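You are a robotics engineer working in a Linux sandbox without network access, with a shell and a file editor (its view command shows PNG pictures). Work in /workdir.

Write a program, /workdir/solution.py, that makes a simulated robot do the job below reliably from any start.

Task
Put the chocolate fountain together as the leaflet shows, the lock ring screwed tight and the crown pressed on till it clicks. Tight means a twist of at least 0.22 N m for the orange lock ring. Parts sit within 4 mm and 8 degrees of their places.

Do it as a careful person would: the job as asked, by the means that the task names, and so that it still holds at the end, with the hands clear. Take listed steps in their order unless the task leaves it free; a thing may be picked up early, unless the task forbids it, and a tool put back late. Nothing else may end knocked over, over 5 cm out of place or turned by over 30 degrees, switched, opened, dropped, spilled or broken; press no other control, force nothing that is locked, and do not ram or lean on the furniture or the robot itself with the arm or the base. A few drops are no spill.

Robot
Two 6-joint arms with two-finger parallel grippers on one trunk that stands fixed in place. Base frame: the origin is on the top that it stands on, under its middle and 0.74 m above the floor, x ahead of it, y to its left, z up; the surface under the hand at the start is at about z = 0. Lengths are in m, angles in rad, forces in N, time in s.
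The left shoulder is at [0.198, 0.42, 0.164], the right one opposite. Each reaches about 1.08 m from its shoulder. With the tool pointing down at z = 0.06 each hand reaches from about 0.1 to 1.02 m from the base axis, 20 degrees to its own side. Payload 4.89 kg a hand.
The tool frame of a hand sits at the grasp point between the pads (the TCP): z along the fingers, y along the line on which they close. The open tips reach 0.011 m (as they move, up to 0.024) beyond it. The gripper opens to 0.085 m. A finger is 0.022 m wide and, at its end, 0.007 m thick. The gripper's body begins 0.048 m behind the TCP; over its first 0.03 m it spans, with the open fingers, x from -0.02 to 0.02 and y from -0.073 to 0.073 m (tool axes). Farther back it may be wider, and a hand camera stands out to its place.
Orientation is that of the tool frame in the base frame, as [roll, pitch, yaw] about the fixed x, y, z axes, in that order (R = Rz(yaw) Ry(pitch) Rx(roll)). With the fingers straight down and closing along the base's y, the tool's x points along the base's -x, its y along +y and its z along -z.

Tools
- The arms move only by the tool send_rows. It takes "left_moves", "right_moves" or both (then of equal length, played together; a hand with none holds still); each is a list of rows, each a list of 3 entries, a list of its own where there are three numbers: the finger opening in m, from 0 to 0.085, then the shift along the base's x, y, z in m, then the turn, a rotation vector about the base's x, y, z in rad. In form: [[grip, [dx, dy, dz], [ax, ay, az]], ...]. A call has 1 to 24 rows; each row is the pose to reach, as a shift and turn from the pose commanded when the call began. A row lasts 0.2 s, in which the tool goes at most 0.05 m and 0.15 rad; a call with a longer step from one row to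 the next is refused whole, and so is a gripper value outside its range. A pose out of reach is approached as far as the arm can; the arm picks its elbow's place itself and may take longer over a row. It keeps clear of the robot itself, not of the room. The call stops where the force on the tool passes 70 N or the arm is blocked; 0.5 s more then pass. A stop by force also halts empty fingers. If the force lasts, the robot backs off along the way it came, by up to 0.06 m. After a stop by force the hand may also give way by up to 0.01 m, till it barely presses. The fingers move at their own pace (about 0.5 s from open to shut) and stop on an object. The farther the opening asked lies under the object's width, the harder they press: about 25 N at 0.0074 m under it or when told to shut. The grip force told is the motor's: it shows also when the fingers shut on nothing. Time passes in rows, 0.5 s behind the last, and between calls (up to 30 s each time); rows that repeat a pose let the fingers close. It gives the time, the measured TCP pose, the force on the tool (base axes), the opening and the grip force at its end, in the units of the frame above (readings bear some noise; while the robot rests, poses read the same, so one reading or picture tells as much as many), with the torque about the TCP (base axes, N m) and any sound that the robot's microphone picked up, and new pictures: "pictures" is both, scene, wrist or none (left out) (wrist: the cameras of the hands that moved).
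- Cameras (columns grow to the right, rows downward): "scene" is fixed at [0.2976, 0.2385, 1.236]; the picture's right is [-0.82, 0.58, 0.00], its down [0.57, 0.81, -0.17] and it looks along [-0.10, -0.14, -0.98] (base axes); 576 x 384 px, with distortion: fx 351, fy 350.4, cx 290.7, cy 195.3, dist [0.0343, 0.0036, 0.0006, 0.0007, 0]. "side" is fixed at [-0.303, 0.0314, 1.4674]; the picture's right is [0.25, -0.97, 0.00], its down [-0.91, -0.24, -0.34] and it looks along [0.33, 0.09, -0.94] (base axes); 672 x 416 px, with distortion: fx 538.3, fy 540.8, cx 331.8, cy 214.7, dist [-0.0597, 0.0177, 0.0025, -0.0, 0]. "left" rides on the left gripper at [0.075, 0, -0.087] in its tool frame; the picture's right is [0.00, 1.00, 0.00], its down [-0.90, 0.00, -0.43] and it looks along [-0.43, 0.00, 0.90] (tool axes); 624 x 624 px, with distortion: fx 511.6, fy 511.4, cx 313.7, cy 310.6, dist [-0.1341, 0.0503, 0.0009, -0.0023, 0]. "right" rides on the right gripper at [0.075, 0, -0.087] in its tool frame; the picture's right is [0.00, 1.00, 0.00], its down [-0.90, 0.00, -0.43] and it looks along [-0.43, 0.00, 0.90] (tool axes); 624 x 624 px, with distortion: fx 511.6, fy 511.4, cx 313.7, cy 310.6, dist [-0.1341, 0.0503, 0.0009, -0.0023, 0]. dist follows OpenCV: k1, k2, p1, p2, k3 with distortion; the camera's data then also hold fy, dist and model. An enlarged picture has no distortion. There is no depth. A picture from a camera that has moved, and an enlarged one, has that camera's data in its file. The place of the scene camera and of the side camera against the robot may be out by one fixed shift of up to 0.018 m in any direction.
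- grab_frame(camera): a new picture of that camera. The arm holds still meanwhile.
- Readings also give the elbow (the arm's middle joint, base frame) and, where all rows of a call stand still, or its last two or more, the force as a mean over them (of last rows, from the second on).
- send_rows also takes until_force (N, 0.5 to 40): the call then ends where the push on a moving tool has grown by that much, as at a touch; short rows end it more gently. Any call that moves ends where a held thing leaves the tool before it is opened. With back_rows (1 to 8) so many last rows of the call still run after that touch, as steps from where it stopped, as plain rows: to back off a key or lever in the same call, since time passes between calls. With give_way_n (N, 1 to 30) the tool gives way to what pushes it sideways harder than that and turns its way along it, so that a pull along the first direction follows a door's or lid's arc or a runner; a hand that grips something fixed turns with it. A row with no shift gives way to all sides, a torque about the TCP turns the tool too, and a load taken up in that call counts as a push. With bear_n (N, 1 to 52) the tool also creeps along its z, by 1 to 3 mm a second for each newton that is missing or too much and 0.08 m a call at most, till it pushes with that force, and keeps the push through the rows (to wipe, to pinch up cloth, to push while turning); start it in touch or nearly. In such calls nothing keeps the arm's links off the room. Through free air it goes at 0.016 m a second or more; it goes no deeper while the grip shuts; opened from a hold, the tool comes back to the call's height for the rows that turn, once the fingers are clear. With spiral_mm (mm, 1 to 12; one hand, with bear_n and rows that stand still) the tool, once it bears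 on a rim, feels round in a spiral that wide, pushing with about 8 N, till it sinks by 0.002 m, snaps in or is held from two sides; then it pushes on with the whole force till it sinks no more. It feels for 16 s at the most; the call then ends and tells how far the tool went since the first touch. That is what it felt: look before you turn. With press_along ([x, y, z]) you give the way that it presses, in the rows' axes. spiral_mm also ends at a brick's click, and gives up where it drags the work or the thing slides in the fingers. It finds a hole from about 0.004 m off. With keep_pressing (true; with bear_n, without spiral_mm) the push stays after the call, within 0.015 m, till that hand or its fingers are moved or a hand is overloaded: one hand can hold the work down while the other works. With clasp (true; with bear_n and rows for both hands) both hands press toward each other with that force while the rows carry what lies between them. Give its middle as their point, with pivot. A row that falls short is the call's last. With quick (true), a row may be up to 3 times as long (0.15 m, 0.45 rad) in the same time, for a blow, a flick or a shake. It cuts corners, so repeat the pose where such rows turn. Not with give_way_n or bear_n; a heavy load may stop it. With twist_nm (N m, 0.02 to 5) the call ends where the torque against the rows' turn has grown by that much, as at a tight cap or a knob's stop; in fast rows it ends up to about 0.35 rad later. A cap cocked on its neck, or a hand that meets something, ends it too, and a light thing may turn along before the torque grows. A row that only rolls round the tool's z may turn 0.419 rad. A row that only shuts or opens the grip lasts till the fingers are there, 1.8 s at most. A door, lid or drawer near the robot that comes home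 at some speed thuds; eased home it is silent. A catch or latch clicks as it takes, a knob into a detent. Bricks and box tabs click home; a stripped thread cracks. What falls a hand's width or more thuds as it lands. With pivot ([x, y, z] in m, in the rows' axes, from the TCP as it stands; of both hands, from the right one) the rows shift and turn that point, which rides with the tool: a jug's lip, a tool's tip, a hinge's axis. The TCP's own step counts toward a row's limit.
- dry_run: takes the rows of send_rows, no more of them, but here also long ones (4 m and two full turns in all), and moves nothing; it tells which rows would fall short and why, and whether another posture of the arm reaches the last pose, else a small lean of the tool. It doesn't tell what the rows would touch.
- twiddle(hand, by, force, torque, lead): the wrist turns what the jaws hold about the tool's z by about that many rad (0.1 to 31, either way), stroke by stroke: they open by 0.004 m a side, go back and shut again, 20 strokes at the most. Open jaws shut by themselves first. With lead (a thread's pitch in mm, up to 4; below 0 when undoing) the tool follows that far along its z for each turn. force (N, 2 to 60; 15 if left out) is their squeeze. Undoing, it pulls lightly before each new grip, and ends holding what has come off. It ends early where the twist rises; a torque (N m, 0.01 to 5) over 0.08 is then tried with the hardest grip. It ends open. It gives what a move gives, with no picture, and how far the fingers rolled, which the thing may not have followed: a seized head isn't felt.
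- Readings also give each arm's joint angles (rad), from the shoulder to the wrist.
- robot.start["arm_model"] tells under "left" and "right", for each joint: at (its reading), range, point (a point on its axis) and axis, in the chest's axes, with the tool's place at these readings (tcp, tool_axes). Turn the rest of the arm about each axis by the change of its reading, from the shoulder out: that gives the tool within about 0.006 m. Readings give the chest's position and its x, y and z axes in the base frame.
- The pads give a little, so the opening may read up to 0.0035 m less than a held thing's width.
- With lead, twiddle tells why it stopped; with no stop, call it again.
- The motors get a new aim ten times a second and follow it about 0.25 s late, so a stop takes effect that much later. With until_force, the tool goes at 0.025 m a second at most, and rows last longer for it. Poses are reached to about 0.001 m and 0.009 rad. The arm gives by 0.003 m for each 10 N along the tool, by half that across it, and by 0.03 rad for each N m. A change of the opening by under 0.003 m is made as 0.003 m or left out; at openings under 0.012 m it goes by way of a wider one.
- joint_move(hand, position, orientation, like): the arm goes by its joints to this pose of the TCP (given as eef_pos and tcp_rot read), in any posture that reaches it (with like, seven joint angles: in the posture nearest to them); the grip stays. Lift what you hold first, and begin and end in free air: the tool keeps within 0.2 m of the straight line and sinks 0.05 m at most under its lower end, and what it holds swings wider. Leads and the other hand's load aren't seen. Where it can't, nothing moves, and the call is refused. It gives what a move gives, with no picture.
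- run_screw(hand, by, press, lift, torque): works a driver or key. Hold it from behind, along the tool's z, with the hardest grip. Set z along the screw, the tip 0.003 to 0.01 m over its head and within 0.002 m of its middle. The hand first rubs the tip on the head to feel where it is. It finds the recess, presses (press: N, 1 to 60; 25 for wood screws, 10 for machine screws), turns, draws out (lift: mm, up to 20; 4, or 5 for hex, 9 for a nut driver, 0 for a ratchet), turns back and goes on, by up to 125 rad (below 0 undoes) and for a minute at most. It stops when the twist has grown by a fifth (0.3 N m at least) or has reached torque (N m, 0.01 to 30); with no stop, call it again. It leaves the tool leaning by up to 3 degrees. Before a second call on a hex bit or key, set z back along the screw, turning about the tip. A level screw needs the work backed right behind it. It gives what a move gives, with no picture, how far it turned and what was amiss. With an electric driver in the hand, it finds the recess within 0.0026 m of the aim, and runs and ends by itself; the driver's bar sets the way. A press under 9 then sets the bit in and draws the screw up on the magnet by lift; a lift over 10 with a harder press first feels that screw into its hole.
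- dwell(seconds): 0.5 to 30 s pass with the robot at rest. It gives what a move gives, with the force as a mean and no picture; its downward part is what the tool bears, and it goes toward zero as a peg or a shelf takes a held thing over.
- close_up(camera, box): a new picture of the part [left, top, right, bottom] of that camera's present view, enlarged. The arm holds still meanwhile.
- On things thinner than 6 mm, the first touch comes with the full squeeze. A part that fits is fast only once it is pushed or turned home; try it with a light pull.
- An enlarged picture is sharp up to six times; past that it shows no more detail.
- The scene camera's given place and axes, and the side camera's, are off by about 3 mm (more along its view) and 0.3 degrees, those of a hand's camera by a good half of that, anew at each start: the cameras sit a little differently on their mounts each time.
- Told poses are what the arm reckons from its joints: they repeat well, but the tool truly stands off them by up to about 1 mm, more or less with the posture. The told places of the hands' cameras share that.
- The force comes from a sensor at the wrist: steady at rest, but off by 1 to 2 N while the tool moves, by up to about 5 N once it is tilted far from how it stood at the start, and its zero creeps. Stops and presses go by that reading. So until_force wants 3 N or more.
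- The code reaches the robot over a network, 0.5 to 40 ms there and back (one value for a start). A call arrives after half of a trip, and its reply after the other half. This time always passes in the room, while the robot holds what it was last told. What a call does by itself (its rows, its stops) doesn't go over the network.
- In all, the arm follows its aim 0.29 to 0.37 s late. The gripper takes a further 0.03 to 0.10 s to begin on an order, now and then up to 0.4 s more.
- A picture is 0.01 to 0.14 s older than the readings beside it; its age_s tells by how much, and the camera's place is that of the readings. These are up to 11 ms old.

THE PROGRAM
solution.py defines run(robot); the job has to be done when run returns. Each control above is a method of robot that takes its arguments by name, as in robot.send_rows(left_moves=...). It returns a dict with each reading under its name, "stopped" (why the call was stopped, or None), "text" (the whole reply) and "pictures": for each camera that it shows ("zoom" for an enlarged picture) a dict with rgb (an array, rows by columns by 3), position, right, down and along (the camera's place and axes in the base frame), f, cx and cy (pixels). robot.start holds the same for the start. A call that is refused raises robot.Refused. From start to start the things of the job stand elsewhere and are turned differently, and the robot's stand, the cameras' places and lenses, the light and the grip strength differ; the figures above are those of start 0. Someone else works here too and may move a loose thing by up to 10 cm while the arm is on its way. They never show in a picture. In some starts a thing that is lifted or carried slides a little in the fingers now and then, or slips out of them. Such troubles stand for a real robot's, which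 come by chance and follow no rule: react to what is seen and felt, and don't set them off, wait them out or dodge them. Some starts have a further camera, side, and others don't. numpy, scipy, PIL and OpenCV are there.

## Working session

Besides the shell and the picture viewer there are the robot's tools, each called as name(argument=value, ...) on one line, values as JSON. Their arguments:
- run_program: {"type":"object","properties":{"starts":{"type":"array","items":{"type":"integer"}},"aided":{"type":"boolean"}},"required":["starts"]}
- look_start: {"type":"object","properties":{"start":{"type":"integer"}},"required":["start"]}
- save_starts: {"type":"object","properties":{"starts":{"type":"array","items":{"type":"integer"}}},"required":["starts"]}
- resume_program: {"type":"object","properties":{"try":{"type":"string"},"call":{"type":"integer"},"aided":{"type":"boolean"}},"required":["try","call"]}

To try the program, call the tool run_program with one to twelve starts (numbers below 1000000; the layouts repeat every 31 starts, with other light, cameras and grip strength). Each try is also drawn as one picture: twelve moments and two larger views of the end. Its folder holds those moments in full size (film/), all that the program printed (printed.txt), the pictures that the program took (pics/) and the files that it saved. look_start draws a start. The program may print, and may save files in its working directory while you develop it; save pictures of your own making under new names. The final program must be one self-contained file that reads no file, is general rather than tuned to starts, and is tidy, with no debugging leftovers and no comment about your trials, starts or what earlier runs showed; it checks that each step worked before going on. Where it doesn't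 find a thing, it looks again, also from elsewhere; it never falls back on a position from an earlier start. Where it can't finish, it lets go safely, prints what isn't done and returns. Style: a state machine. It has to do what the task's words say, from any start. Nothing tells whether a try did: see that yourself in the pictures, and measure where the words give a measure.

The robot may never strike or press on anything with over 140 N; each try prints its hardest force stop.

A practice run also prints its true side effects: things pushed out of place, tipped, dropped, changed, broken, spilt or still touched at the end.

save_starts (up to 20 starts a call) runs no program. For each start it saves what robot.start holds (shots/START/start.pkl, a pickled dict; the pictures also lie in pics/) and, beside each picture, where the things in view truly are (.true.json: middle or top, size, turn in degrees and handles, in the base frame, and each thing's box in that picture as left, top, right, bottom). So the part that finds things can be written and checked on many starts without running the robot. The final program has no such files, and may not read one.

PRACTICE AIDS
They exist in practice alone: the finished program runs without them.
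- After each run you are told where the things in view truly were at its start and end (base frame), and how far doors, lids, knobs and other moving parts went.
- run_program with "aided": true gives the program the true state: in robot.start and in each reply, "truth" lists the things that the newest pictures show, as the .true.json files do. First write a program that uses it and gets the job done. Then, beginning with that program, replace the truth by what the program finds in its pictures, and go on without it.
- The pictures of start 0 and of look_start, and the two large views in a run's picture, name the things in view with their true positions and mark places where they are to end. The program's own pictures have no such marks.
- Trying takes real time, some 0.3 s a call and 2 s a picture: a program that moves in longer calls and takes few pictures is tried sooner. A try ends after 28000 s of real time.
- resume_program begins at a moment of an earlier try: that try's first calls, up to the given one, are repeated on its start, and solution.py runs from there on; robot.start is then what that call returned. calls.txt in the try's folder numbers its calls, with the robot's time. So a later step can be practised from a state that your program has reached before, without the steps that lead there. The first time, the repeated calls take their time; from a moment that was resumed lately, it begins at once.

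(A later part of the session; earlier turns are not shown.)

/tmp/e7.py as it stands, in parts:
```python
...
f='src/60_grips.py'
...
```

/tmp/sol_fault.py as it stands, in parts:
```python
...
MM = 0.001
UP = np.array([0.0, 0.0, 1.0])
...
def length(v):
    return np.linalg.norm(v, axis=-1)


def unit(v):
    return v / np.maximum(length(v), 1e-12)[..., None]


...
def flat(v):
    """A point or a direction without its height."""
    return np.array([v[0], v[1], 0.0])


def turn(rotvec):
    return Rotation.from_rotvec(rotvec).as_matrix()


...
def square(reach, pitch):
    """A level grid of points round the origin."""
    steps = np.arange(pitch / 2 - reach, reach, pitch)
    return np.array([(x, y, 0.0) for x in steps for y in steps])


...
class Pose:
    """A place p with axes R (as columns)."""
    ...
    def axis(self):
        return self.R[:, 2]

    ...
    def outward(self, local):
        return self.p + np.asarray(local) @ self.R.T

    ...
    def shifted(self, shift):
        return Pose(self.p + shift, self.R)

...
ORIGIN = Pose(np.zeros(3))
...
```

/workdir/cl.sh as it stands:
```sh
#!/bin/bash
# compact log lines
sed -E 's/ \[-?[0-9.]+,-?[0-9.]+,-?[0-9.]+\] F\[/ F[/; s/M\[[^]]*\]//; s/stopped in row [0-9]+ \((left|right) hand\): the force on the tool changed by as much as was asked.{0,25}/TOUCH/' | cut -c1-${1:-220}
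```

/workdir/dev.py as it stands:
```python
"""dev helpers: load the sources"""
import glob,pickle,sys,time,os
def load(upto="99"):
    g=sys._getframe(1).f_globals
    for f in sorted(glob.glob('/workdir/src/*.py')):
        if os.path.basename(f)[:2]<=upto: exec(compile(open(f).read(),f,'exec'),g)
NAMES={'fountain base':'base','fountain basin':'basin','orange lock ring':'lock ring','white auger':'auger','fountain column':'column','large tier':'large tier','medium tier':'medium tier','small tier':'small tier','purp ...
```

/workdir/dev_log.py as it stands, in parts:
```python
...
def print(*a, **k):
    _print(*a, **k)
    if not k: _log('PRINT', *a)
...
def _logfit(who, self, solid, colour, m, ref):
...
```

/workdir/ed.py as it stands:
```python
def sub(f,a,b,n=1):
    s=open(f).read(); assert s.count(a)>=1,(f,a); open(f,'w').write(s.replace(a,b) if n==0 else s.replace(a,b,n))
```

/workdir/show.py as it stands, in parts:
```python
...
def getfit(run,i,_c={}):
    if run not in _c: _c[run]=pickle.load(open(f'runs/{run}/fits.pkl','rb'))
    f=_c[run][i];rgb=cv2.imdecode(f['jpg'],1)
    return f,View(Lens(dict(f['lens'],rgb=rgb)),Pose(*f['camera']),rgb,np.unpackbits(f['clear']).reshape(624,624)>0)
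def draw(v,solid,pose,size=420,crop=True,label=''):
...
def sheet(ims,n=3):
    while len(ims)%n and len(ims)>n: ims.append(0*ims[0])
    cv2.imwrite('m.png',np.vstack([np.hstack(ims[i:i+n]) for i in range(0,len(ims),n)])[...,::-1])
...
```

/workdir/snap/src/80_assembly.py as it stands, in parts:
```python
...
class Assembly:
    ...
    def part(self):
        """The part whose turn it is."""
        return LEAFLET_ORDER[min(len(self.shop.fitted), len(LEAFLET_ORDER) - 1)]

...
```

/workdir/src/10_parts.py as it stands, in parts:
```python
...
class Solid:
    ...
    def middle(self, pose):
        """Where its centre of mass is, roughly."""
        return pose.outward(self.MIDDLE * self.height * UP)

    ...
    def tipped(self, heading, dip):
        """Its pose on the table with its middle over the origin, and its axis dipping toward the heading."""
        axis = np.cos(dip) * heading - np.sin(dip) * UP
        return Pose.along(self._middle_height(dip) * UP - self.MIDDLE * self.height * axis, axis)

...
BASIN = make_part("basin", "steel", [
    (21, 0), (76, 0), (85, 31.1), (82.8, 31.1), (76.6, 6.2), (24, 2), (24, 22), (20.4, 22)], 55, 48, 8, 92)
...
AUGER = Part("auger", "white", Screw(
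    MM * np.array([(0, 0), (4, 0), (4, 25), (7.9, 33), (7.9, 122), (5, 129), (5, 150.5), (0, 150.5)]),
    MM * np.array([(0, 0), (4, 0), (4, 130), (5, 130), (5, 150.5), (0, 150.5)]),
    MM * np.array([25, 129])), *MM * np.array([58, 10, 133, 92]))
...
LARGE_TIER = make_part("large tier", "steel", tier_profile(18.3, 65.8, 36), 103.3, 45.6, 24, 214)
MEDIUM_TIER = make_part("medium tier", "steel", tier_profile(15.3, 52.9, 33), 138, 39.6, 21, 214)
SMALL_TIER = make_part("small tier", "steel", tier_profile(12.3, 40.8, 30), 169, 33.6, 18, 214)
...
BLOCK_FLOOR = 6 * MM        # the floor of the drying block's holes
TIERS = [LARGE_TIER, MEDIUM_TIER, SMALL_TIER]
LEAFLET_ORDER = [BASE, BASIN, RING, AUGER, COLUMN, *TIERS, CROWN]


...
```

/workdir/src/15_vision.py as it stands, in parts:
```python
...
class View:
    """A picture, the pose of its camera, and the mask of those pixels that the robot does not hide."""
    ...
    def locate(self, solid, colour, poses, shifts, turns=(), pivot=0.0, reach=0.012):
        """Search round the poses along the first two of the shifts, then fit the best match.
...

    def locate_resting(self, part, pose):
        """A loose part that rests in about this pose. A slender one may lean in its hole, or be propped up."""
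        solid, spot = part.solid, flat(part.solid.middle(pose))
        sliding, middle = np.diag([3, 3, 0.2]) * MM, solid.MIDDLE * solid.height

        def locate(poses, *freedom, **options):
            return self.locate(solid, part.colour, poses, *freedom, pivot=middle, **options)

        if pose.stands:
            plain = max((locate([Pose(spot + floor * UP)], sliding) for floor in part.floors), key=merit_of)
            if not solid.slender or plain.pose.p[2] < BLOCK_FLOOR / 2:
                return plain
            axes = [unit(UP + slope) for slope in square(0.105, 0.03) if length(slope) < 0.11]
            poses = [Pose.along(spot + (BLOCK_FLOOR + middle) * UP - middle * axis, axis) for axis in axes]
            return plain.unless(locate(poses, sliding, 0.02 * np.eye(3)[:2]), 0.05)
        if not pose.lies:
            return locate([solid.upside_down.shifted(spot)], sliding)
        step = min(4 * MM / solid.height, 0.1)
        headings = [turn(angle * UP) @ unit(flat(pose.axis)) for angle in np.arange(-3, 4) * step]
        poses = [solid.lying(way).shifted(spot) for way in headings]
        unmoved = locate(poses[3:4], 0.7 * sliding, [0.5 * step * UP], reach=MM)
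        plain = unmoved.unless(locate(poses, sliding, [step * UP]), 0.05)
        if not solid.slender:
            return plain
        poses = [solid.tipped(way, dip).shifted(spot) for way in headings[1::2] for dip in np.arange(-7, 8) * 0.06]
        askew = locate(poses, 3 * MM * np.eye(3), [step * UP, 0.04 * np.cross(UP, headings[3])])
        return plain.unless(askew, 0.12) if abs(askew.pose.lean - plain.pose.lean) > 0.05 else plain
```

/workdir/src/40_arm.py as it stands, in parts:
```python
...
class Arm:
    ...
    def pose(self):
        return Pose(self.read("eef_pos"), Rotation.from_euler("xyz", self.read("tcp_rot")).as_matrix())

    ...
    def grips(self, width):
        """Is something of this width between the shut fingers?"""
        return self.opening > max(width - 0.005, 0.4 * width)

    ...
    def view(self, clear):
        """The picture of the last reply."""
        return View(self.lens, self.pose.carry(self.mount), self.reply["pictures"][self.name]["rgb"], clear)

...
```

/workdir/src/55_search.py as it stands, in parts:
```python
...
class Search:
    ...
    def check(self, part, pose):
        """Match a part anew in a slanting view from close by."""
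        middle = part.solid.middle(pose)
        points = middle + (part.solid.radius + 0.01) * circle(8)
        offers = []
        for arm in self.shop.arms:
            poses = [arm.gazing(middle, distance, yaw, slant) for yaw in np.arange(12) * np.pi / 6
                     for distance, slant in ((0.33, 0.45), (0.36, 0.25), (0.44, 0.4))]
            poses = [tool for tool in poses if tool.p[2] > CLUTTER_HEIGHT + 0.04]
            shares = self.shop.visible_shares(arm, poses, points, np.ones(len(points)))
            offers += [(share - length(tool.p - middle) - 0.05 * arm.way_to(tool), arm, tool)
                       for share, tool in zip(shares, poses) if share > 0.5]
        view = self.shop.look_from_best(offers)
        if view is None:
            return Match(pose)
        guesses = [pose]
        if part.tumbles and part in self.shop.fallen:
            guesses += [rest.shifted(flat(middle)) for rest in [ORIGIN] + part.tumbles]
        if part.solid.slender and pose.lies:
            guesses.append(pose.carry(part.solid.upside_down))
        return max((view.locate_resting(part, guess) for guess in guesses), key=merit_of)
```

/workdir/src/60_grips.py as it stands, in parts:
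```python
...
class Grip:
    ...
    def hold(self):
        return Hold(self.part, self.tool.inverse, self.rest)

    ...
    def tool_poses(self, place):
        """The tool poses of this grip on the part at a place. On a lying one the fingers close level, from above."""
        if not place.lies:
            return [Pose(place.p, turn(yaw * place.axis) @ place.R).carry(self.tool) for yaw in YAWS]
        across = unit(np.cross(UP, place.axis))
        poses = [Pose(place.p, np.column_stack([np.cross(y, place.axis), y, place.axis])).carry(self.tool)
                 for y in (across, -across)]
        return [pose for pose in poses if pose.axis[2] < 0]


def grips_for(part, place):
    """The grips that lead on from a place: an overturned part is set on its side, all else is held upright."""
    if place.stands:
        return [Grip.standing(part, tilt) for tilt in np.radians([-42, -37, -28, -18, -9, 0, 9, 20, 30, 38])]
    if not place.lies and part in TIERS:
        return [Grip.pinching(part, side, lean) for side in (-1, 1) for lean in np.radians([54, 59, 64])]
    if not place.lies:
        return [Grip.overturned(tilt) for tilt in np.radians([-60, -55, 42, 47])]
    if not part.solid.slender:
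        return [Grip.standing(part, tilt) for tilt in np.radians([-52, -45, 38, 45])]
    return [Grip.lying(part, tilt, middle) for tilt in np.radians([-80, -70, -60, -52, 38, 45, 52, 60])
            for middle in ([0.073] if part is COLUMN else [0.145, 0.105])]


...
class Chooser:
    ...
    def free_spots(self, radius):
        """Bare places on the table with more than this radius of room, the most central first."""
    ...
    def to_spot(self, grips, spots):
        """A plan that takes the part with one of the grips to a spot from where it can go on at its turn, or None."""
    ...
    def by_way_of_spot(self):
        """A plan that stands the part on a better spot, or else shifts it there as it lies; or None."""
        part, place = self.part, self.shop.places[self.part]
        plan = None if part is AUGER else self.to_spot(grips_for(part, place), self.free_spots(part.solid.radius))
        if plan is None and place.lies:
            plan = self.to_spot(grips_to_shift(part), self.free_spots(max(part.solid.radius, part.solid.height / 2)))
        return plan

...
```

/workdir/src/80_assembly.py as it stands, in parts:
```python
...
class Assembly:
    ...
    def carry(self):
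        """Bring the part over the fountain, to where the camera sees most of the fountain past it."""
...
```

View /workdir/m.png

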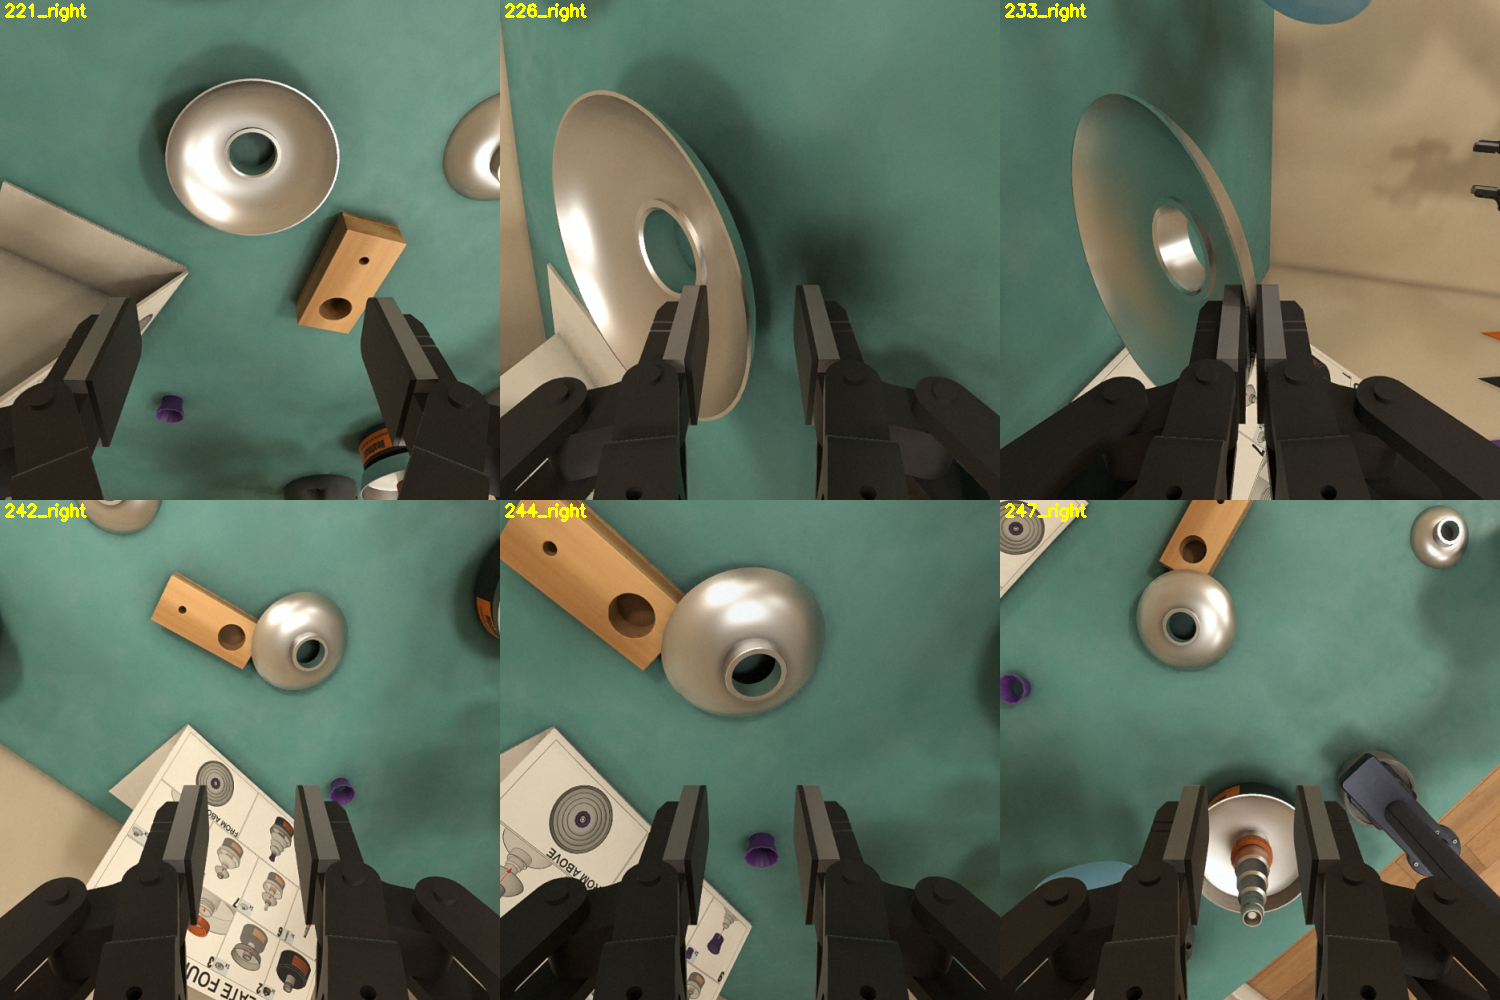

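```bash
cd /workdir; grep -n "small tier" runs/052_start10/log.txt | grep -n "fit#\|==" | ./cl.sh 170 | sed -n 1,40p; cat show.py
```

```text
7:467:== approach small tier t=779.0 call=281 cpu=107 right tilt -37 gap 0.012 at [ 0.226 -0.21   0.043] spot None
8:471:   fit#80 locate_resting small tier e=0.80 c=0.89 d=0.22 p=[ 219.5 -211.2    0.1] moved=[1.2 0.9 0.1] lean=0.0 true_err [-0.5 -0.2  0.1] tilt 0
9:472:== reach small tier t=787.2 call=284 cpu=107 
10:476:   fit#81 locate_resting small tier e=0.92 c=0.96 d=0.15 p=[ 219.8 -211.3    0.3] moved=[ 0.3 -0.1  0.2] lean=0.0 true_err [-0.2 -0.3  0.3] tilt 0
11:477:== grasp small tier t=792.4 call=287 cpu=107 
13:488:== recover small tier t=813.4 call=296 cpu=108 
14:491:== search small tier t=816.9 call=298 cpu=108 
15:496:   fit#82 locate_resting small tier e=0.51 c=0.42 d=0.36 p=[ 466.6 -289.    30. ] moved=[-10.2   1.7  -0. ] lean=180.0 true_err [ 0.6 -3.  -8. ] tilt 131
16:497:   fit#83 locate_resting small tier e=0.55 c=0.59 d=0.34 p=[ 466.8 -287.8   -0. ] moved=[-9.9  2.9 -0. ] lean=0.0 true_err [ 0.8 -1.8 -8. ] tilt 131
17:498:   fit#84 locate_resting small tier e=0.51 c=0.42 d=0.36 p=[ 466.6 -289.    30. ] moved=[-10.2   1.7  -0. ] lean=180.0 true_err [ 0.6 -3.  -8. ] tilt 131
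18:501:   fit#85 locate_resting small tier e=0.59 c=0.65 d=0.32 p=[ 468.7 -288.5   -0. ] moved=[ 2.4 -4.8 -0. ] lean=0.0 true_err [ 2.7 -2.5 -8. ] tilt 131
19:502:   fit#86 locate_resting small tier e=0.59 c=0.65 d=0.32 p=[ 468.7 -288.5   -0. ] moved=[ 2.4 -4.8 -0. ] lean=0.0 true_err [ 2.7 -2.5 -8. ] tilt 131
20:503:   fit#87 locate_resting small tier e=0.57 c=0.72 d=0.33 p=[ 469.7 -290.8   30. ] moved=[ 3.4 -7.1  0. ] lean=180.0 true_err [ 3.7 -4.8 -8. ] tilt 131
22:505:== choose small tier t=829.4 call=304 cpu=111 
23:508:== approach small tier t=841.0 call=306 cpu=114 left tilt -139 gap 0.012 at [ 0.431 -0.268  0.035] spot [0.35 0.05 0.  ]
24:512:   fit#88 locate_resting small tier e=0.22 c=0.32 d=0.31 p=[ 459.6 -282.9   30. ] moved=[-10.    7.8  -0. ] lean=180.0 true_err [-6.4  3.1 -8. ] tilt 131
26:514:== recover small tier t=850.0 call=309 cpu=114 
27:517:== search small tier t=853.3 call=311 cpu=114 
28:526:   fit#89 locate_resting small tier e=0.46 c=0.20 d=0.34 p=[440.7  33.3  -0. ] moved=[ 0.6 -0.7  0. ] lean=0.0 true_err [-25.3 319.3  -8. ] tilt 131
29:527:   fit#90 locate_resting small tier e=0.46 c=0.20 d=0.34 p=[440.7  33.3  -0. ] moved=[ 0.6 -0.7 -0. ] lean=0.0 true_err [-25.3 319.3  -8. ] tilt 131
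30:528:   fit#91 locate_resting small tier e=0.27 c=0.38 d=0.43 p=[444.1  32.8  30. ] moved=[ 4.  -1.2 -0. ] lean=180.0 true_err [-21.9 318.8  -8. ] tilt 131
31:533:   fit#92 locate_resting small tier e=0.44 c=0.33 d=0.35 p=[ 462.4 -286.     0. ] moved=[-2.5 -3.4  0. ] lean=0.0 true_err [-3.6  0.  -8. ] tilt 131
32:534:   fit#93 locate_resting small tier e=0.44 c=0.33 d=0.35 p=[ 462.4 -286.     0. ] moved=[-2.5 -3.4  0. ] lean=0.0 true_err [-3.6  0.  -8. ] tilt 131
33:535:   fit#94 locate_resting small tier e=0.35 c=0.52 d=0.39 p=[ 468.4 -283.9   30. ] moved=[ 3.5 -1.3 -0. ] lean=180.0 true_err [ 2.4  2.1 -8. ] tilt 131
34:540:   fit#95 locate_resting small tier e=0.24 c=0.48 d=0.45 p=[415.6 -29.7  30. ] moved=[ 2.2 14.3  0. ] lean=180.0 true_err [-50.4 256.3  -8. ] tilt 131
35:541:   fit#96 locate_resting small tier e=0.15 c=0.39 d=0.50 p=[401.4 -37.7  -0. ] moved=[-12.    6.3  -0. ] lean=0.0 true_err [-64.6 248.3  -8. ] tilt 131
36:542:   fit#97 locate_resting small tier e=0.24 c=0.48 d=0.45 p=[415.6 -29.7  30. ] moved=[ 2.2 14.3  0. ] lean=180.0 true_err [-50.4 256.3  -8. ] tilt 131
37:551:   fit#98 locate_resting small tier e=0.50 c=0.51 d=0.35 p=[ 467.2 -288.9   30. ] moved=[-4.9  1.9 -0. ] lean=180.0 true_err [ 1.2 -2.9 -8. ] tilt 131
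38:552:   fit#99 locate_resting small tier e=0.42 c=0.79 d=0.37 p=[ 463.  -285.5    0. ] moved=[-9.1  5.2  0. ] lean=0.0 true_err [-3.   0.5 -8. ] tilt 131
39:553:   fit#100 locate_resting small tier e=0.50 c=0.51 d=0.35 p=[ 467.2 -288.9   30. ] moved=[-4.9  1.9  0. ] lean=180.0 true_err [ 1.2 -2.9 -8. ] tilt 131
40:559:   fit#101 locate_resting small tier e=0.21 c=0.23 d=0.44 p=[ 607.  -613.6    0. ] moved=[-10.5   5.3  -0. ] lean=0.0 true_err [ 141.  -327.6   -8. ] tilt 131
41:560:   fit#102 locate_resting small tier e=0.21 c=0.23 d=0.44 p=[ 607.  -613.6    0. ] moved=[-10.5   5.3   0. ] lean=0.0 true_err [ 141.  -327.6   -8. ] tilt 131
42:561:   fit#103 locate_resting small tier e=0.28 c=0.26 d=0.41 p=[ 606.8 -612.9   30. ] moved=[-10.6   6.   -0. ] lean=180.0 true_err [ 140.8 -326.9   -8. ] tilt 131
44:566:== recover small tier t=933.9 call=342 cpu=128 
45:570:== search small tier t=943.3 call=345 cpu=128 
46:575:   fit#104 locate_resting small tier e=0.21 c=0.48 d=0.46 p=[412.4 -29.8  30. ] moved=[ 7.1  4.7 -0. ] lean=180.0 true_err [-53.6 256.2  -8. ] tilt 131
47:576:   fit#105 locate_resting small tier e=0.17 c=0.21 d=0.51 p=[396.8 -29.5  -0. ] moved=[-8.6  4.9 -0. ] lean=0.0 true_err [-69.2 256.5  -8. ] tilt 131
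48:577:   fit#106 locate_resting small tier e=0.21 c=0.48 d=0.46 p=[412.4 -29.8  30. ] moved=[ 7.1  4.7 -0. ] lean=180.0 true_err [-53.6 256.2  -8. ] tilt 131
49:580:   fit#107 locate_resting small tier e=0.31 c=0.03 d=0.46 p=[ 694.1 -230.6   30. ] moved=[9.8 1.6 0. ] lean=180.0 true_err [228.1  55.4  -8. ] tilt 131
50:581:   fit#108 locate_resting small tier e=0.18 c=0.00 d=0.46 p=[ 673.3 -225.2   -0. ] moved=[-10.9   7.1  -0. ] lean=0.0 true_err [207.3  60.8  -8. ] tilt 131
"""show.py run:idx ... -> m.png overlays of logged fits"""
from dev import *;load('60')
def getfit(run,i,_c={}):
    if run not in _c: _c[run]=pickle.load(open(f'runs/{run}/fits.pkl','rb'))
    f=_c[run][i];rgb=cv2.imdecode(f['jpg'],1)
    return f,View(Lens(dict(f['lens'],rgb=rgb)),Pose(*f['camera']),rgb,np.unpackbits(f['clear']).reshape(624,624)>0)
def draw(v,solid,pose,size=420,crop=True,label=''):
    im=v.rgb.copy();im[~v.clear]=im[~v.clear]*[.7,.7,1.]
    px=v.project(v._outline(solid,pose,4)[0]);ok=px[(px>0).all(1)&(px<624).all(1)]
    if crop and len(ok):
        c=(ok.max(0)+ok.min(0))/2;r=int(min(312,np.ptp(ok,axis=0).max()/2+25));x0,y0=np.clip(c-r,0,624-2*r).astype(int)
    else: r=312;x0=y0=0
    k=size/(2*r);im=cv2.resize(im[y0:y0+2*r,x0:x0+2*r],(size,size),interpolation=cv2.INTER_CUBIC)
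    for p in (px-[x0,y0]+.5)*k-.5:
        if 0<=p[0]<size-1 and 0<=p[1]<size-1: im[int(p[1]+.5),int(p[0]+.5):int(p[0]+2.5)]=(255,0,0)
    cv2.putText(im,label,(3,14),0,.45,(255,255,0));return im
def sheet(ims,n=3):
    while len(ims)%n and len(ims)>n: ims.append(0*ims[0])
    cv2.imwrite('m.png',np.vstack([np.hstack(ims[i:i+n]) for i in range(0,len(ims),n)])[...,::-1])
if __name__=='__main__':
    ims=[]
    for a in sys.argv[1:]:
        run,i=a.split(':');f,v=getfit(run,int(i.rstrip('f')));ims.append(draw(v,Solid(f['profiles']),Pose(*f['pose']),crop=i[-1]!='f',label=a))
    sheet(ims)
```

```bash
cd /workdir && grep -l "not in the hand" runs/*/printed.txt | while read f; do if ! grep -q INJECT $f; then echo "$f: $(grep -h 'not in the hand\|not on the fountain\|Not done' $f | tr '\n' '|')"; fi; done | tail -40; ls runs | wc -l
```

```text
212
```

```bash
cd /workdir && grep -H "left the tool" runs/*/printed.txt | sed -E 's/stopped in row.*left the tool.*/SLIP/' | cut -c1-120 | sort | uniq -c | tail -40; cat dev.py
```

```text
      1 runs/022_start141/printed.txt:column: the left arm was stopped: SLIP
      1 runs/022_start141/printed.txt:column: the right arm was stopped: SLIP
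      1 runs/022_start154/printed.txt:medium tier: the left arm was stopped: SLIP
      1 runs/022_start166/printed.txt:crown: the left arm was stopped: SLIP
      1 runs/022_start171/printed.txt:medium tier: the right arm was stopped: SLIP
      1 runs/022_start172/printed.txt:basin: the left arm was stopped: SLIP
      1 runs/022_start185/printed.txt:basin: the left arm was stopped: SLIP
      1 runs/022_start185/printed.txt:column: the left arm was stopped: SLIP
      1 runs/024_start5/printed.txt:column: the left arm was stopped: SLIP
      1 runs/026_start1/printed.txt:auger: the right arm was stopped: SLIP
      3 runs/026_start3/printed.txt:auger: the left arm was stopped: SLIP
      1 runs/026_start5/printed.txt:basin: the left arm was stopped: SLIP
      1 runs/027_start322/printed.txt:large tier: the left arm was stopped: SLIP
      2 runs/027_start330/printed.txt:crown: the left arm was stopped: SLIP
      2 runs/027_start333/printed.txt:small tier: the right arm was stopped: SLIP
      1 runs/028_start373/printed.txt:medium tier: the right arm was stopped: SLIP
      3 runs/028_start401/printed.txt:medium tier: the right arm was stopped: SLIP
      2 runs/029_start628/printed.txt:large tier: the left arm was stopped: SLIP
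      4 runs/029_start632/printed.txt:small tier: the right arm was stopped: SLIP
      1 runs/029_start636/printed.txt:medium tier: the right arm was stopped: SLIP
      1 runs/029_start641/printed.txt:column: the left arm was stopped: SLIP
      1 runs/029_start641/printed.txt:small tier: the right arm was stopped: SLIP
      1 runs/031_start27/printed.txt:large tier: the left arm was stopped: SLIP
      1 runs/039_start641/printed.txt:large tier: the left arm was stopped: SLIP
      1 runs/040_start26/printed.txt:small tier: the right arm was stopped: SLIP
      3 runs/040_start5/printed.txt:basin: the left arm was stopped: SLIP
      1 runs/040_start5/printed.txt:small tier: the right arm was stopped: SLIP
      2 runs/040_start641/printed.txt:column: the left arm was stopped: SLIP
      1 runs/041_start628/printed.txt:column: the left arm was stopped: SLIP
      1 runs/042_start18/printed.txt:large tier: the right arm was stopped: SLIP
      1 runs/043_start0/printed.txt:basin: the left arm was stopped: SLIP
      1 runs/043_start26/printed.txt:crown: the right arm was stopped: SLIP
      1 runs/043_start26/printed.txt:small tier: the right arm was stopped: SLIP
      1 runs/043_start401/printed.txt:medium tier: the right arm was stopped: SLIP
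      2 runs/044_start621/printed.txt:medium tier: the right arm was stopped: SLIP
      1 runs/044_start646/printed.txt:crown: the right arm was stopped: SLIP
      4 runs/044_start649/printed.txt:crown: the right arm was stopped: SLIP
      1 runs/045_start1555/printed.txt:medium tier: the left arm was stopped: SLIP
      1 runs/046_start0/printed.txt:large tier: the left arm was stopped: SLIP
      1 runs/047_start0/printed.txt:column: the right arm was stopped: SLIP
"""dev helpers: load the sources"""
import glob,pickle,sys,time,os
def load(upto="99"):
    g=sys._getframe(1).f_globals
    for f in sorted(glob.glob('/workdir/src/*.py')):
        if os.path.basename(f)[:2]<=upto: exec(compile(open(f).read(),f,'exec'),g)
NAMES={'fountain base':'base','fountain basin':'basin','orange lock ring':'lock ring','white auger':'auger','fountain column':'column','large tier':'large tier','medium tier':'medium tier','small tier':'small tier','purple crown':'crown'}
```

```bash
cd /workdir && mkdir -p snap/src14a && cp src/* snap/src14a/ && cat > t_askew.py <<'E'
from show import *
def askew(self, part, pose, spread, pitch=0.12):
    solid = part.solid
    axes = [pose.R @ turn(tilt) @ UP for tilt in square(spread, pitch) if length(tilt) < spread]
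    poses = [solid.tipped(unit(flat(axis)), -np.arcsin(axis[2])).shifted(flat(solid.middle(pose))) for axis in axes]
    return self.locate(solid, part.colour, poses, np.diag([3, 3, 1]) * MM, 0.05 * np.eye(3), solid.MIDDLE * solid.height, reach=0.02)
P={p.name:p for p in LEAFLET_ORDER}
ims=[]
for a in sys.argv[1:]:
    run,i=a.split(':');f,v=getfit(run,int(i));part=P[f['name']];spot=flat(part.solid.middle(Pose(*f['first'])));t=f['truth']
    t0=time.time();ms=[askew(v,part,r.shifted(spot),0.9) for r in [ORIGIN]+part.tumbles];dt=time.time()-t0
    pl=[v.locate_resting(part,r.shifted(spot)) for r in [ORIGIN]+part.tumbles]
    m=max(ms,key=merit_of)
    print(a,f['name'],'truth tilt',t and t['tilt'],'plain',[f'{x.edges:.2f}/{x.merit:.2f}' for x in pl],'askew',[f'{x.edges:.2f}/{x.merit:.2f}@{np.degrees(x.pose.lean):.0f}' for x in ms],'err',t and ((m.pose.outward(part.solid.height/2*UP)-t['centre'])*1000).round(1),f'{dt:.1f}s')
    ims.append(draw(v,part.solid,m.pose,size=300,label=a))
sheet(ims,5)
E
python3 t_askew.py 052_start29:{48,54,57,60,63} 052_start10:{82,85,89,92,95,98,101,104,107,80}
```

```text
052_start29:48 large tier truth tilt 180 plain ['0.32/0.50', '0.83/1.31'] askew ['0.47/0.91@22', '0.84/1.32@180'] err [-0.1 -1.2  1.8] 1.9s
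052_start29:54 large tier truth tilt 14 plain ['0.31/0.59', '0.32/0.59'] askew ['0.82/1.20@14', '0.26/0.60@159'] err [ 0.2 -1.2  0.7] 1.9s
052_start29:57 large tier truth tilt 14 plain ['0.38/0.66', '0.26/0.52'] askew ['0.90/1.30@13', '0.33/0.61@141'] err [ 0.2 -0.3  0.7] 2.0s
052_start29:60 large tier truth tilt 14 plain ['0.41/0.65', '0.27/0.57'] askew ['0.93/1.33@13', '0.27/0.54@156'] err [ 0.4 -0.3  0.8] 1.8s
052_start29:63 large tier truth tilt 14 plain ['0.22/0.34', '0.30/0.60'] askew ['0.50/0.83@23', '0.27/0.60@156'] err [ 6.1 -4.3 11.2] 2.0s
052_start10:82 small tier truth tilt 131 plain ['0.41/0.82', '0.51/0.72'] askew ['0.59/0.97@10', '0.53/0.93@137'] err [ 1.9 -3.2 -3.1] 1.5s
052_start10:85 small tier truth tilt 131 plain ['0.56/0.89', '0.57/0.93'] askew ['0.57/0.94@11', '0.61/0.99@133'] err [-0.4 -0.5 -0.5] 1.6s
052_start10:89 small tier truth tilt 131 plain ['0.47/0.57', '0.29/0.48'] askew ['0.42/0.66@14', '0.29/0.50@149'] err [-25.6 319.8   0.9] 1.7s
052_start10:92 small tier truth tilt 131 plain ['0.33/0.54', '0.35/0.60'] askew ['0.44/0.83@36', '0.65/1.06@129'] err [-0.2 -0.5 -0.3] 1.5s
052_start10:95 small tier truth tilt 131 plain ['0.15/0.34', '0.27/0.52'] askew ['0.25/0.50@48', '0.22/0.51@158'] err [-49.4 262.6  -3. ] 1.5s
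052_start10:98 small tier truth tilt 131 plain ['0.45/0.82', '0.51/0.76'] askew ['0.45/0.76@8', '0.69/1.10@133'] err [-0.8 -0.4 -0.5] 1.6s
052_start10:101 small tier truth tilt 131 plain ['0.23/0.34', '0.30/0.43'] askew ['0.30/0.43@48', '0.39/0.57@132'] err [ 166.7 -313.5   -0.6] 1.6s
052_start10:104 small tier truth tilt 131 plain ['0.18/0.29', '0.24/0.48'] askew ['0.22/0.49@50', '0.21/0.45@149'] err [-66.7 247.   18. ] 1.8s
052_start10:107 small tier truth tilt 131 plain ['0.20/0.20', '0.28/0.29'] askew ['0.32/0.32@30', '0.26/0.35@163'] err [216.6  33.2  -4. ] 1.5s
052_start10:80 small tier truth tilt 0 plain ['0.80/1.24', '0.21/0.56'] askew ['0.81/1.24@0', '0.34/0.69@149'] err [-0.5 -0.2  1.1] 2.1s
```

View /workdir/m.png

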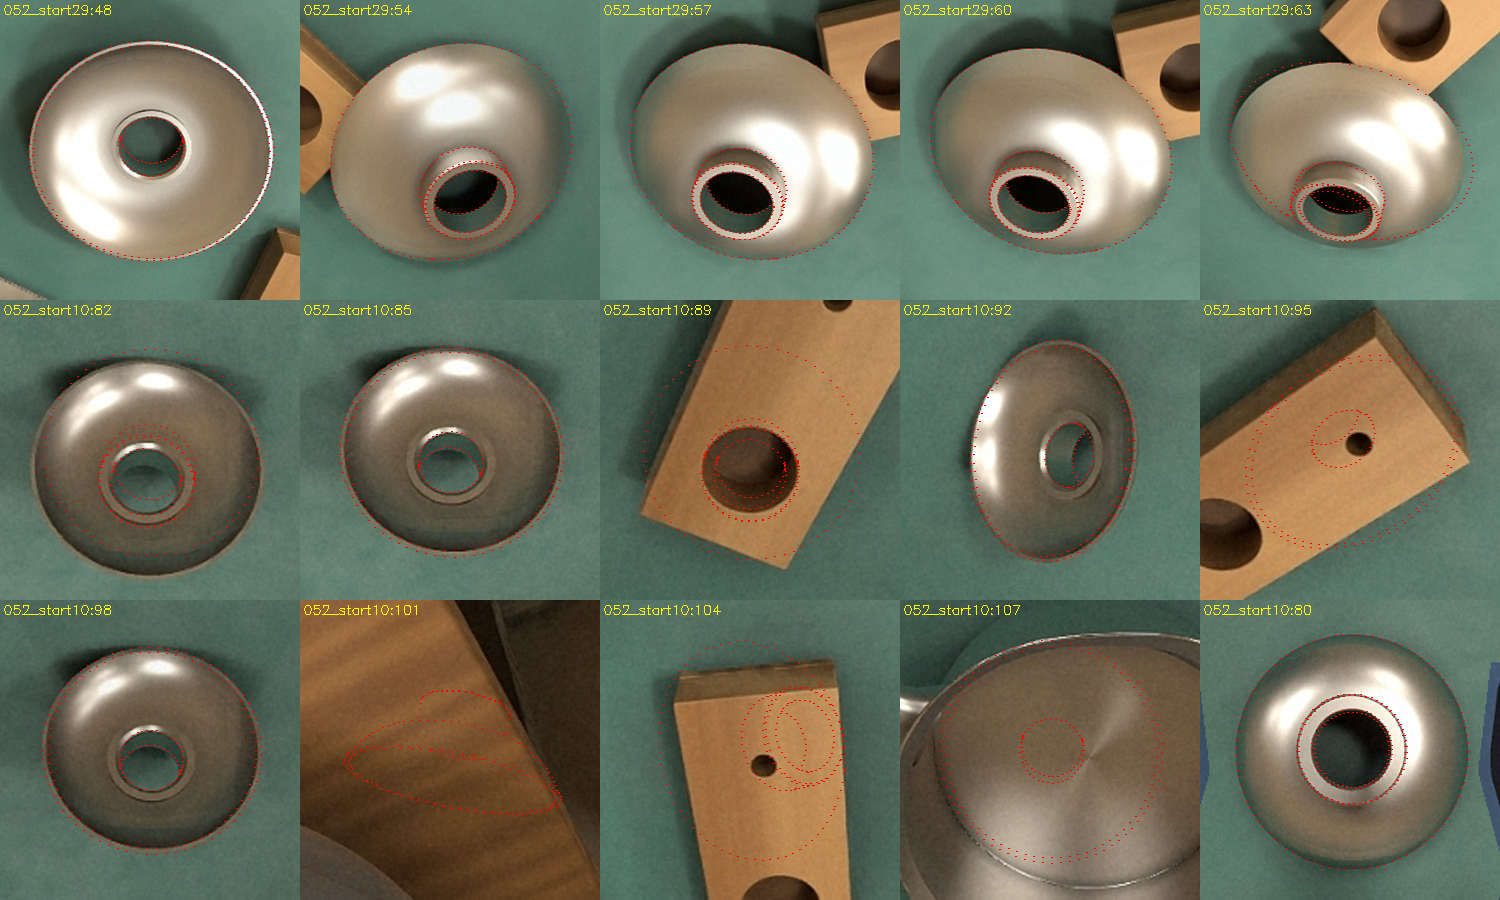

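```bash
cd /workdir && python3 - <<'E'
from ed import sub
sub('src/10_parts.py','''TIERS = [LARGE_TIER, MEDIUM_TIER, SMALL_TIER]
''','''TIERS = [LARGE_TIER, MEDIUM_TIER, SMALL_TIER]
DISHES = [BASIN, *TIERS]
''')
sub('src/15_vision.py','''    def locate_resting(self, part, pose):
        """A loose part that rests in about this pose. A slender one may lean in its hole, or be propped up."""
        solid, spot = part.solid, flat(part.solid.middle(pose))
''','''    def locate_askew(self, dish, pose, spread=0.0):
        """A dish that rests aslant. Its axis is sought up to the spread away from that of the pose."""
        solid, spot = dish.solid, flat(dish.solid.middle(pose))
        axes = [pose.axis] + [pose.R @ turn(tilt) @ UP for tilt in square(0.9, 0.12) if length(tilt) < spread]
        poses = [solid.tipped(unit(flat(axis)), np.arctan2(-axis[2], length(axis[:2]))).shifted(spot) for axis in axes]
        return self.locate(solid, dish.colour, poses, np.diag([3, 3, 1]) * MM, 0.05 * np.eye(3),
                           pivot=solid.MIDDLE * solid.height, reach=0.012 + 0.012 * spread)

    def locate_resting(self, part, pose):
        """A loose part that rests in about this pose. A slender one may lean in its hole, or be propped up."""
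        if part in DISHES and np.sin(pose.lean) > 0.05:
            return self.locate_askew(part, pose)
        solid, spot = part.solid, flat(part.solid.middle(pose))
''')
sub('src/55_search.py','''        guesses = [pose]
        if part.tumbles and part in self.shop.fallen:
            guesses += [rest.shifted(flat(middle)) for rest in [ORIGIN] + part.tumbles]
        if part.solid.slender and pose.lies:
            guesses.append(pose.carry(part.solid.upside_down))
        return max((view.locate_resting(part, guess) for guess in guesses), key=merit_of)
''','''        guesses = []
        if part.solid.slender and pose.lies:
            guesses = [pose.carry(part.solid.upside_down)]
        elif part in self.shop.fallen and not part.solid.slender:
            guesses = [rest.shifted(flat(middle)) for rest in [ORIGIN] + part.tumbles]
        matches = [view.locate_resting(part, guess) for guess in [pose] + guesses]
        matches += [view.locate_askew(part, guess, spread=0.9) for guess in guesses if part in DISHES]
        return max(matches, key=merit_of)
''')
sub('src/60_grips.py','''        if not place.lies:
            return [Pose(place.p, turn(yaw * place.axis)''','''        if self.hold.by_rim or not place.lies:
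            return [Pose(place.p, turn(yaw * place.axis)''')
sub('src/60_grips.py','''    if not place.lies and part in TIERS:
''','''    if part in TIERS and place.lean > 2.0:
''')
sub('src/60_grips.py','''        plan = None if part is AUGER else self.to_spot(grips_for(part, place), self.free_spots(part.solid.radius))
        if plan is None and place.lies:
''','''        grips = grips_for(part, place)
        sprawl = part.solid.radius + 0.03 * grips[0].hold.by_rim        # a tier slides as it topples
        plan = None if part is AUGER else self.to_spot(grips, self.free_spots(sprawl))
        if plan is None and place.lies and part not in DISHES:
''')
E
cat >> dev_log.py <<'E'
_la = View.locate_askew
def _la2(self, part, pose, spread=0.0):
    m = _la(self, part, pose, spread)
    return _logfit('locate_askew', self, part.solid, part.colour, m, pose) if spread else m
View.locate_askew = _la2
E
awk 'length>120' src/*.py; cat /tmp/f.py; grep -n "^18[0-9]\|^20[0-9]" runs/052_start29/calls.txt | head -3; sed -n 1,5p runs/052_start29/calls.txt; wc -l runs/052_start29/calls.txt; cat t_rim.py
```

```text
def FAULTS(rng): return ['flip large tier', 'flip medium tier', 'flip small tier']
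180:180 572.7 s send_rows
181:181 574.7 s send_rows
182:182 578.5 s send_rows
1 3.2 s send_rows
2 6.7 s send_rows
3 10.9 s send_rows
4 11.7 s send_rows
5 22.6 s send_rows
500 runs/052_start29/calls.txt
from t_plan import *
def one(job):
    k,seed=job;w=shop_for(k);rng=np.random.default_rng([k,seed]);t0=time.time()
    part=TIERS[rng.integers(3)];origin=w.places[part].p
    w.fitted=LEAFLET_ORDER[:LEAFLET_ORDER.index(part)]
    for p in w.fitted[1:]+[part]: del w.places[p]
    for a in w.arms+w.arms[:1]: w.choose_berths();w.park(a);a.calibrated=True
    r=part.solid.radius
    for _ in range(300):
        s=rng.uniform();p=origin*s+(1-s)*w.places[BASE].p+flat(rng.normal(size=3))*.08
        posts=np.vstack([w.posts(),[[.06,.42,.08,0],[.06,-.42,.08,0],[0,0,.06,0]]])
        if (length(posts[:,:2]-p[:2])-posts[:,2]).min()>r and p[0]>0 and -.55<p[1]<.7 and w.table.at(w.table.bare,p+r*circle(12)).all(): break
    w.places[part]=part.solid.upside_down.shifted(p);line=f'{k:2d} {seed} {part.name[:5]} {p[:2].round(2)} base {w.places[BASE].p[:2].round(2)}'
    try: plan=next_plan(w)
    except Setback: print(line,'NONE',f'{time.time()-t0:.0f}s',flush=True);return
    c=Chooser(w,plan.grip.part);a=plan.arm
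    if plan.grip.part is not part: print(line,'room',plan.grip.part.name);return
    print(line,a.name,'lean',round(np.degrees(plan.grip.rest.lean)),'gap',plan.grip.gap,'spot',plan.spot[:2].round(2),'tool z',plan.put.axis.round(2),'h',plan.put.p[2].round(3),
      'clutter take',c.clutter(.027,[plan.tool],w.places[part]).round(2),'put',c.clutter(.027,[plan.put,shedding(plan.put)],Pose(plan.spot)).round(2),f'{time.time()-t0:.0f}s',flush=True)
if __name__=='__main__': Pool(2).map(one,[(k,int(s)) for s in sys.argv[1:] for k in range(31)],1)
```

```bash
cd /workdir && python3 - <<'E'
import json,glob
f=sorted(glob.glob('shots/0/pics/*scene*.true.json'))[0]
d=json.load(open(f));d=d if isinstance(d,list) else d.get('things',d)
for t in d: print({k:v for k,v in t.items() if k not in('box','handles')})
E
```

```text
{'name': 'fountain base', 'centre': [0.235, 0.164, 0.046], 'size': [0.15, 0.15, 0.092], 'yaw': -180.0, 'tilt': 0, 'foot_top_z': [0.0, 0.092]}
{'name': 'fountain basin', 'centre': [0.268, 0.378, 0.016], 'size': [0.17, 0.17, 0.031], 'yaw': 175.0, 'tilt': 0, 'foot_top_z': [0.0, 0.031]}
{'name': 'white auger', 'centre': [0.413, 0.008, 0.082], 'size': [0.016, 0.016, 0.151], 'yaw': -92.0, 'tilt': 0, 'foot_top_z': [0.006, 0.157]}
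{'name': 'fountain column', 'centre': [0.028, -0.128, 0.071], 'size': [0.042, 0.042, 0.142], 'yaw': -30.0, 'tilt': 0, 'foot_top_z': [0.0, 0.142]}
{'name': 'large tier', 'centre': [0.229, -0.026, 0.018], 'size': [0.132, 0.132, 0.036], 'yaw': -128.0, 'tilt': 0, 'foot_top_z': [0.0, 0.036]}
{'name': 'medium tier', 'centre': [0.409, -0.196, 0.017], 'size': [0.106, 0.106, 0.033], 'yaw': 70.0, 'tilt': 0, 'foot_top_z': [0.0, 0.033]}
{'name': 'small tier', 'centre': [0.137, -0.248, 0.015], 'size': [0.082, 0.082, 0.03], 'yaw': 88.0, 'tilt': 0, 'foot_top_z': [0.0, 0.03]}
{'name': 'orange lock ring', 'centre': [0.087, 0.572, 0.007], 'size': [0.054, 0.054, 0.014], 'yaw': 134.0, 'tilt': 0, 'foot_top_z': [0.0, 0.014]}
{'name': 'purple crown', 'centre': [0.339, 0.544, 0.012], 'size': [0.042, 0.042, 0.024], 'yaw': -138.0, 'tilt': 0, 'foot_top_z': [0.0, 0.024]}
{'name': 'leaflet', 'centre': [0.636, 0.15, 0.133], 'size': [0.42, 0.193, 0.265], 'yaw': -86.0, 'tilt': 0, 'foot_top_z': [0.0, 0.265]}
{'name': 'drying block', 'centre': [0.415, 0.044, 0.015], 'size': [0.13, 0.06, 0.03], 'yaw': -92.0, 'tilt': 0, 'foot_top_z': [0.0, 0.03]}
```

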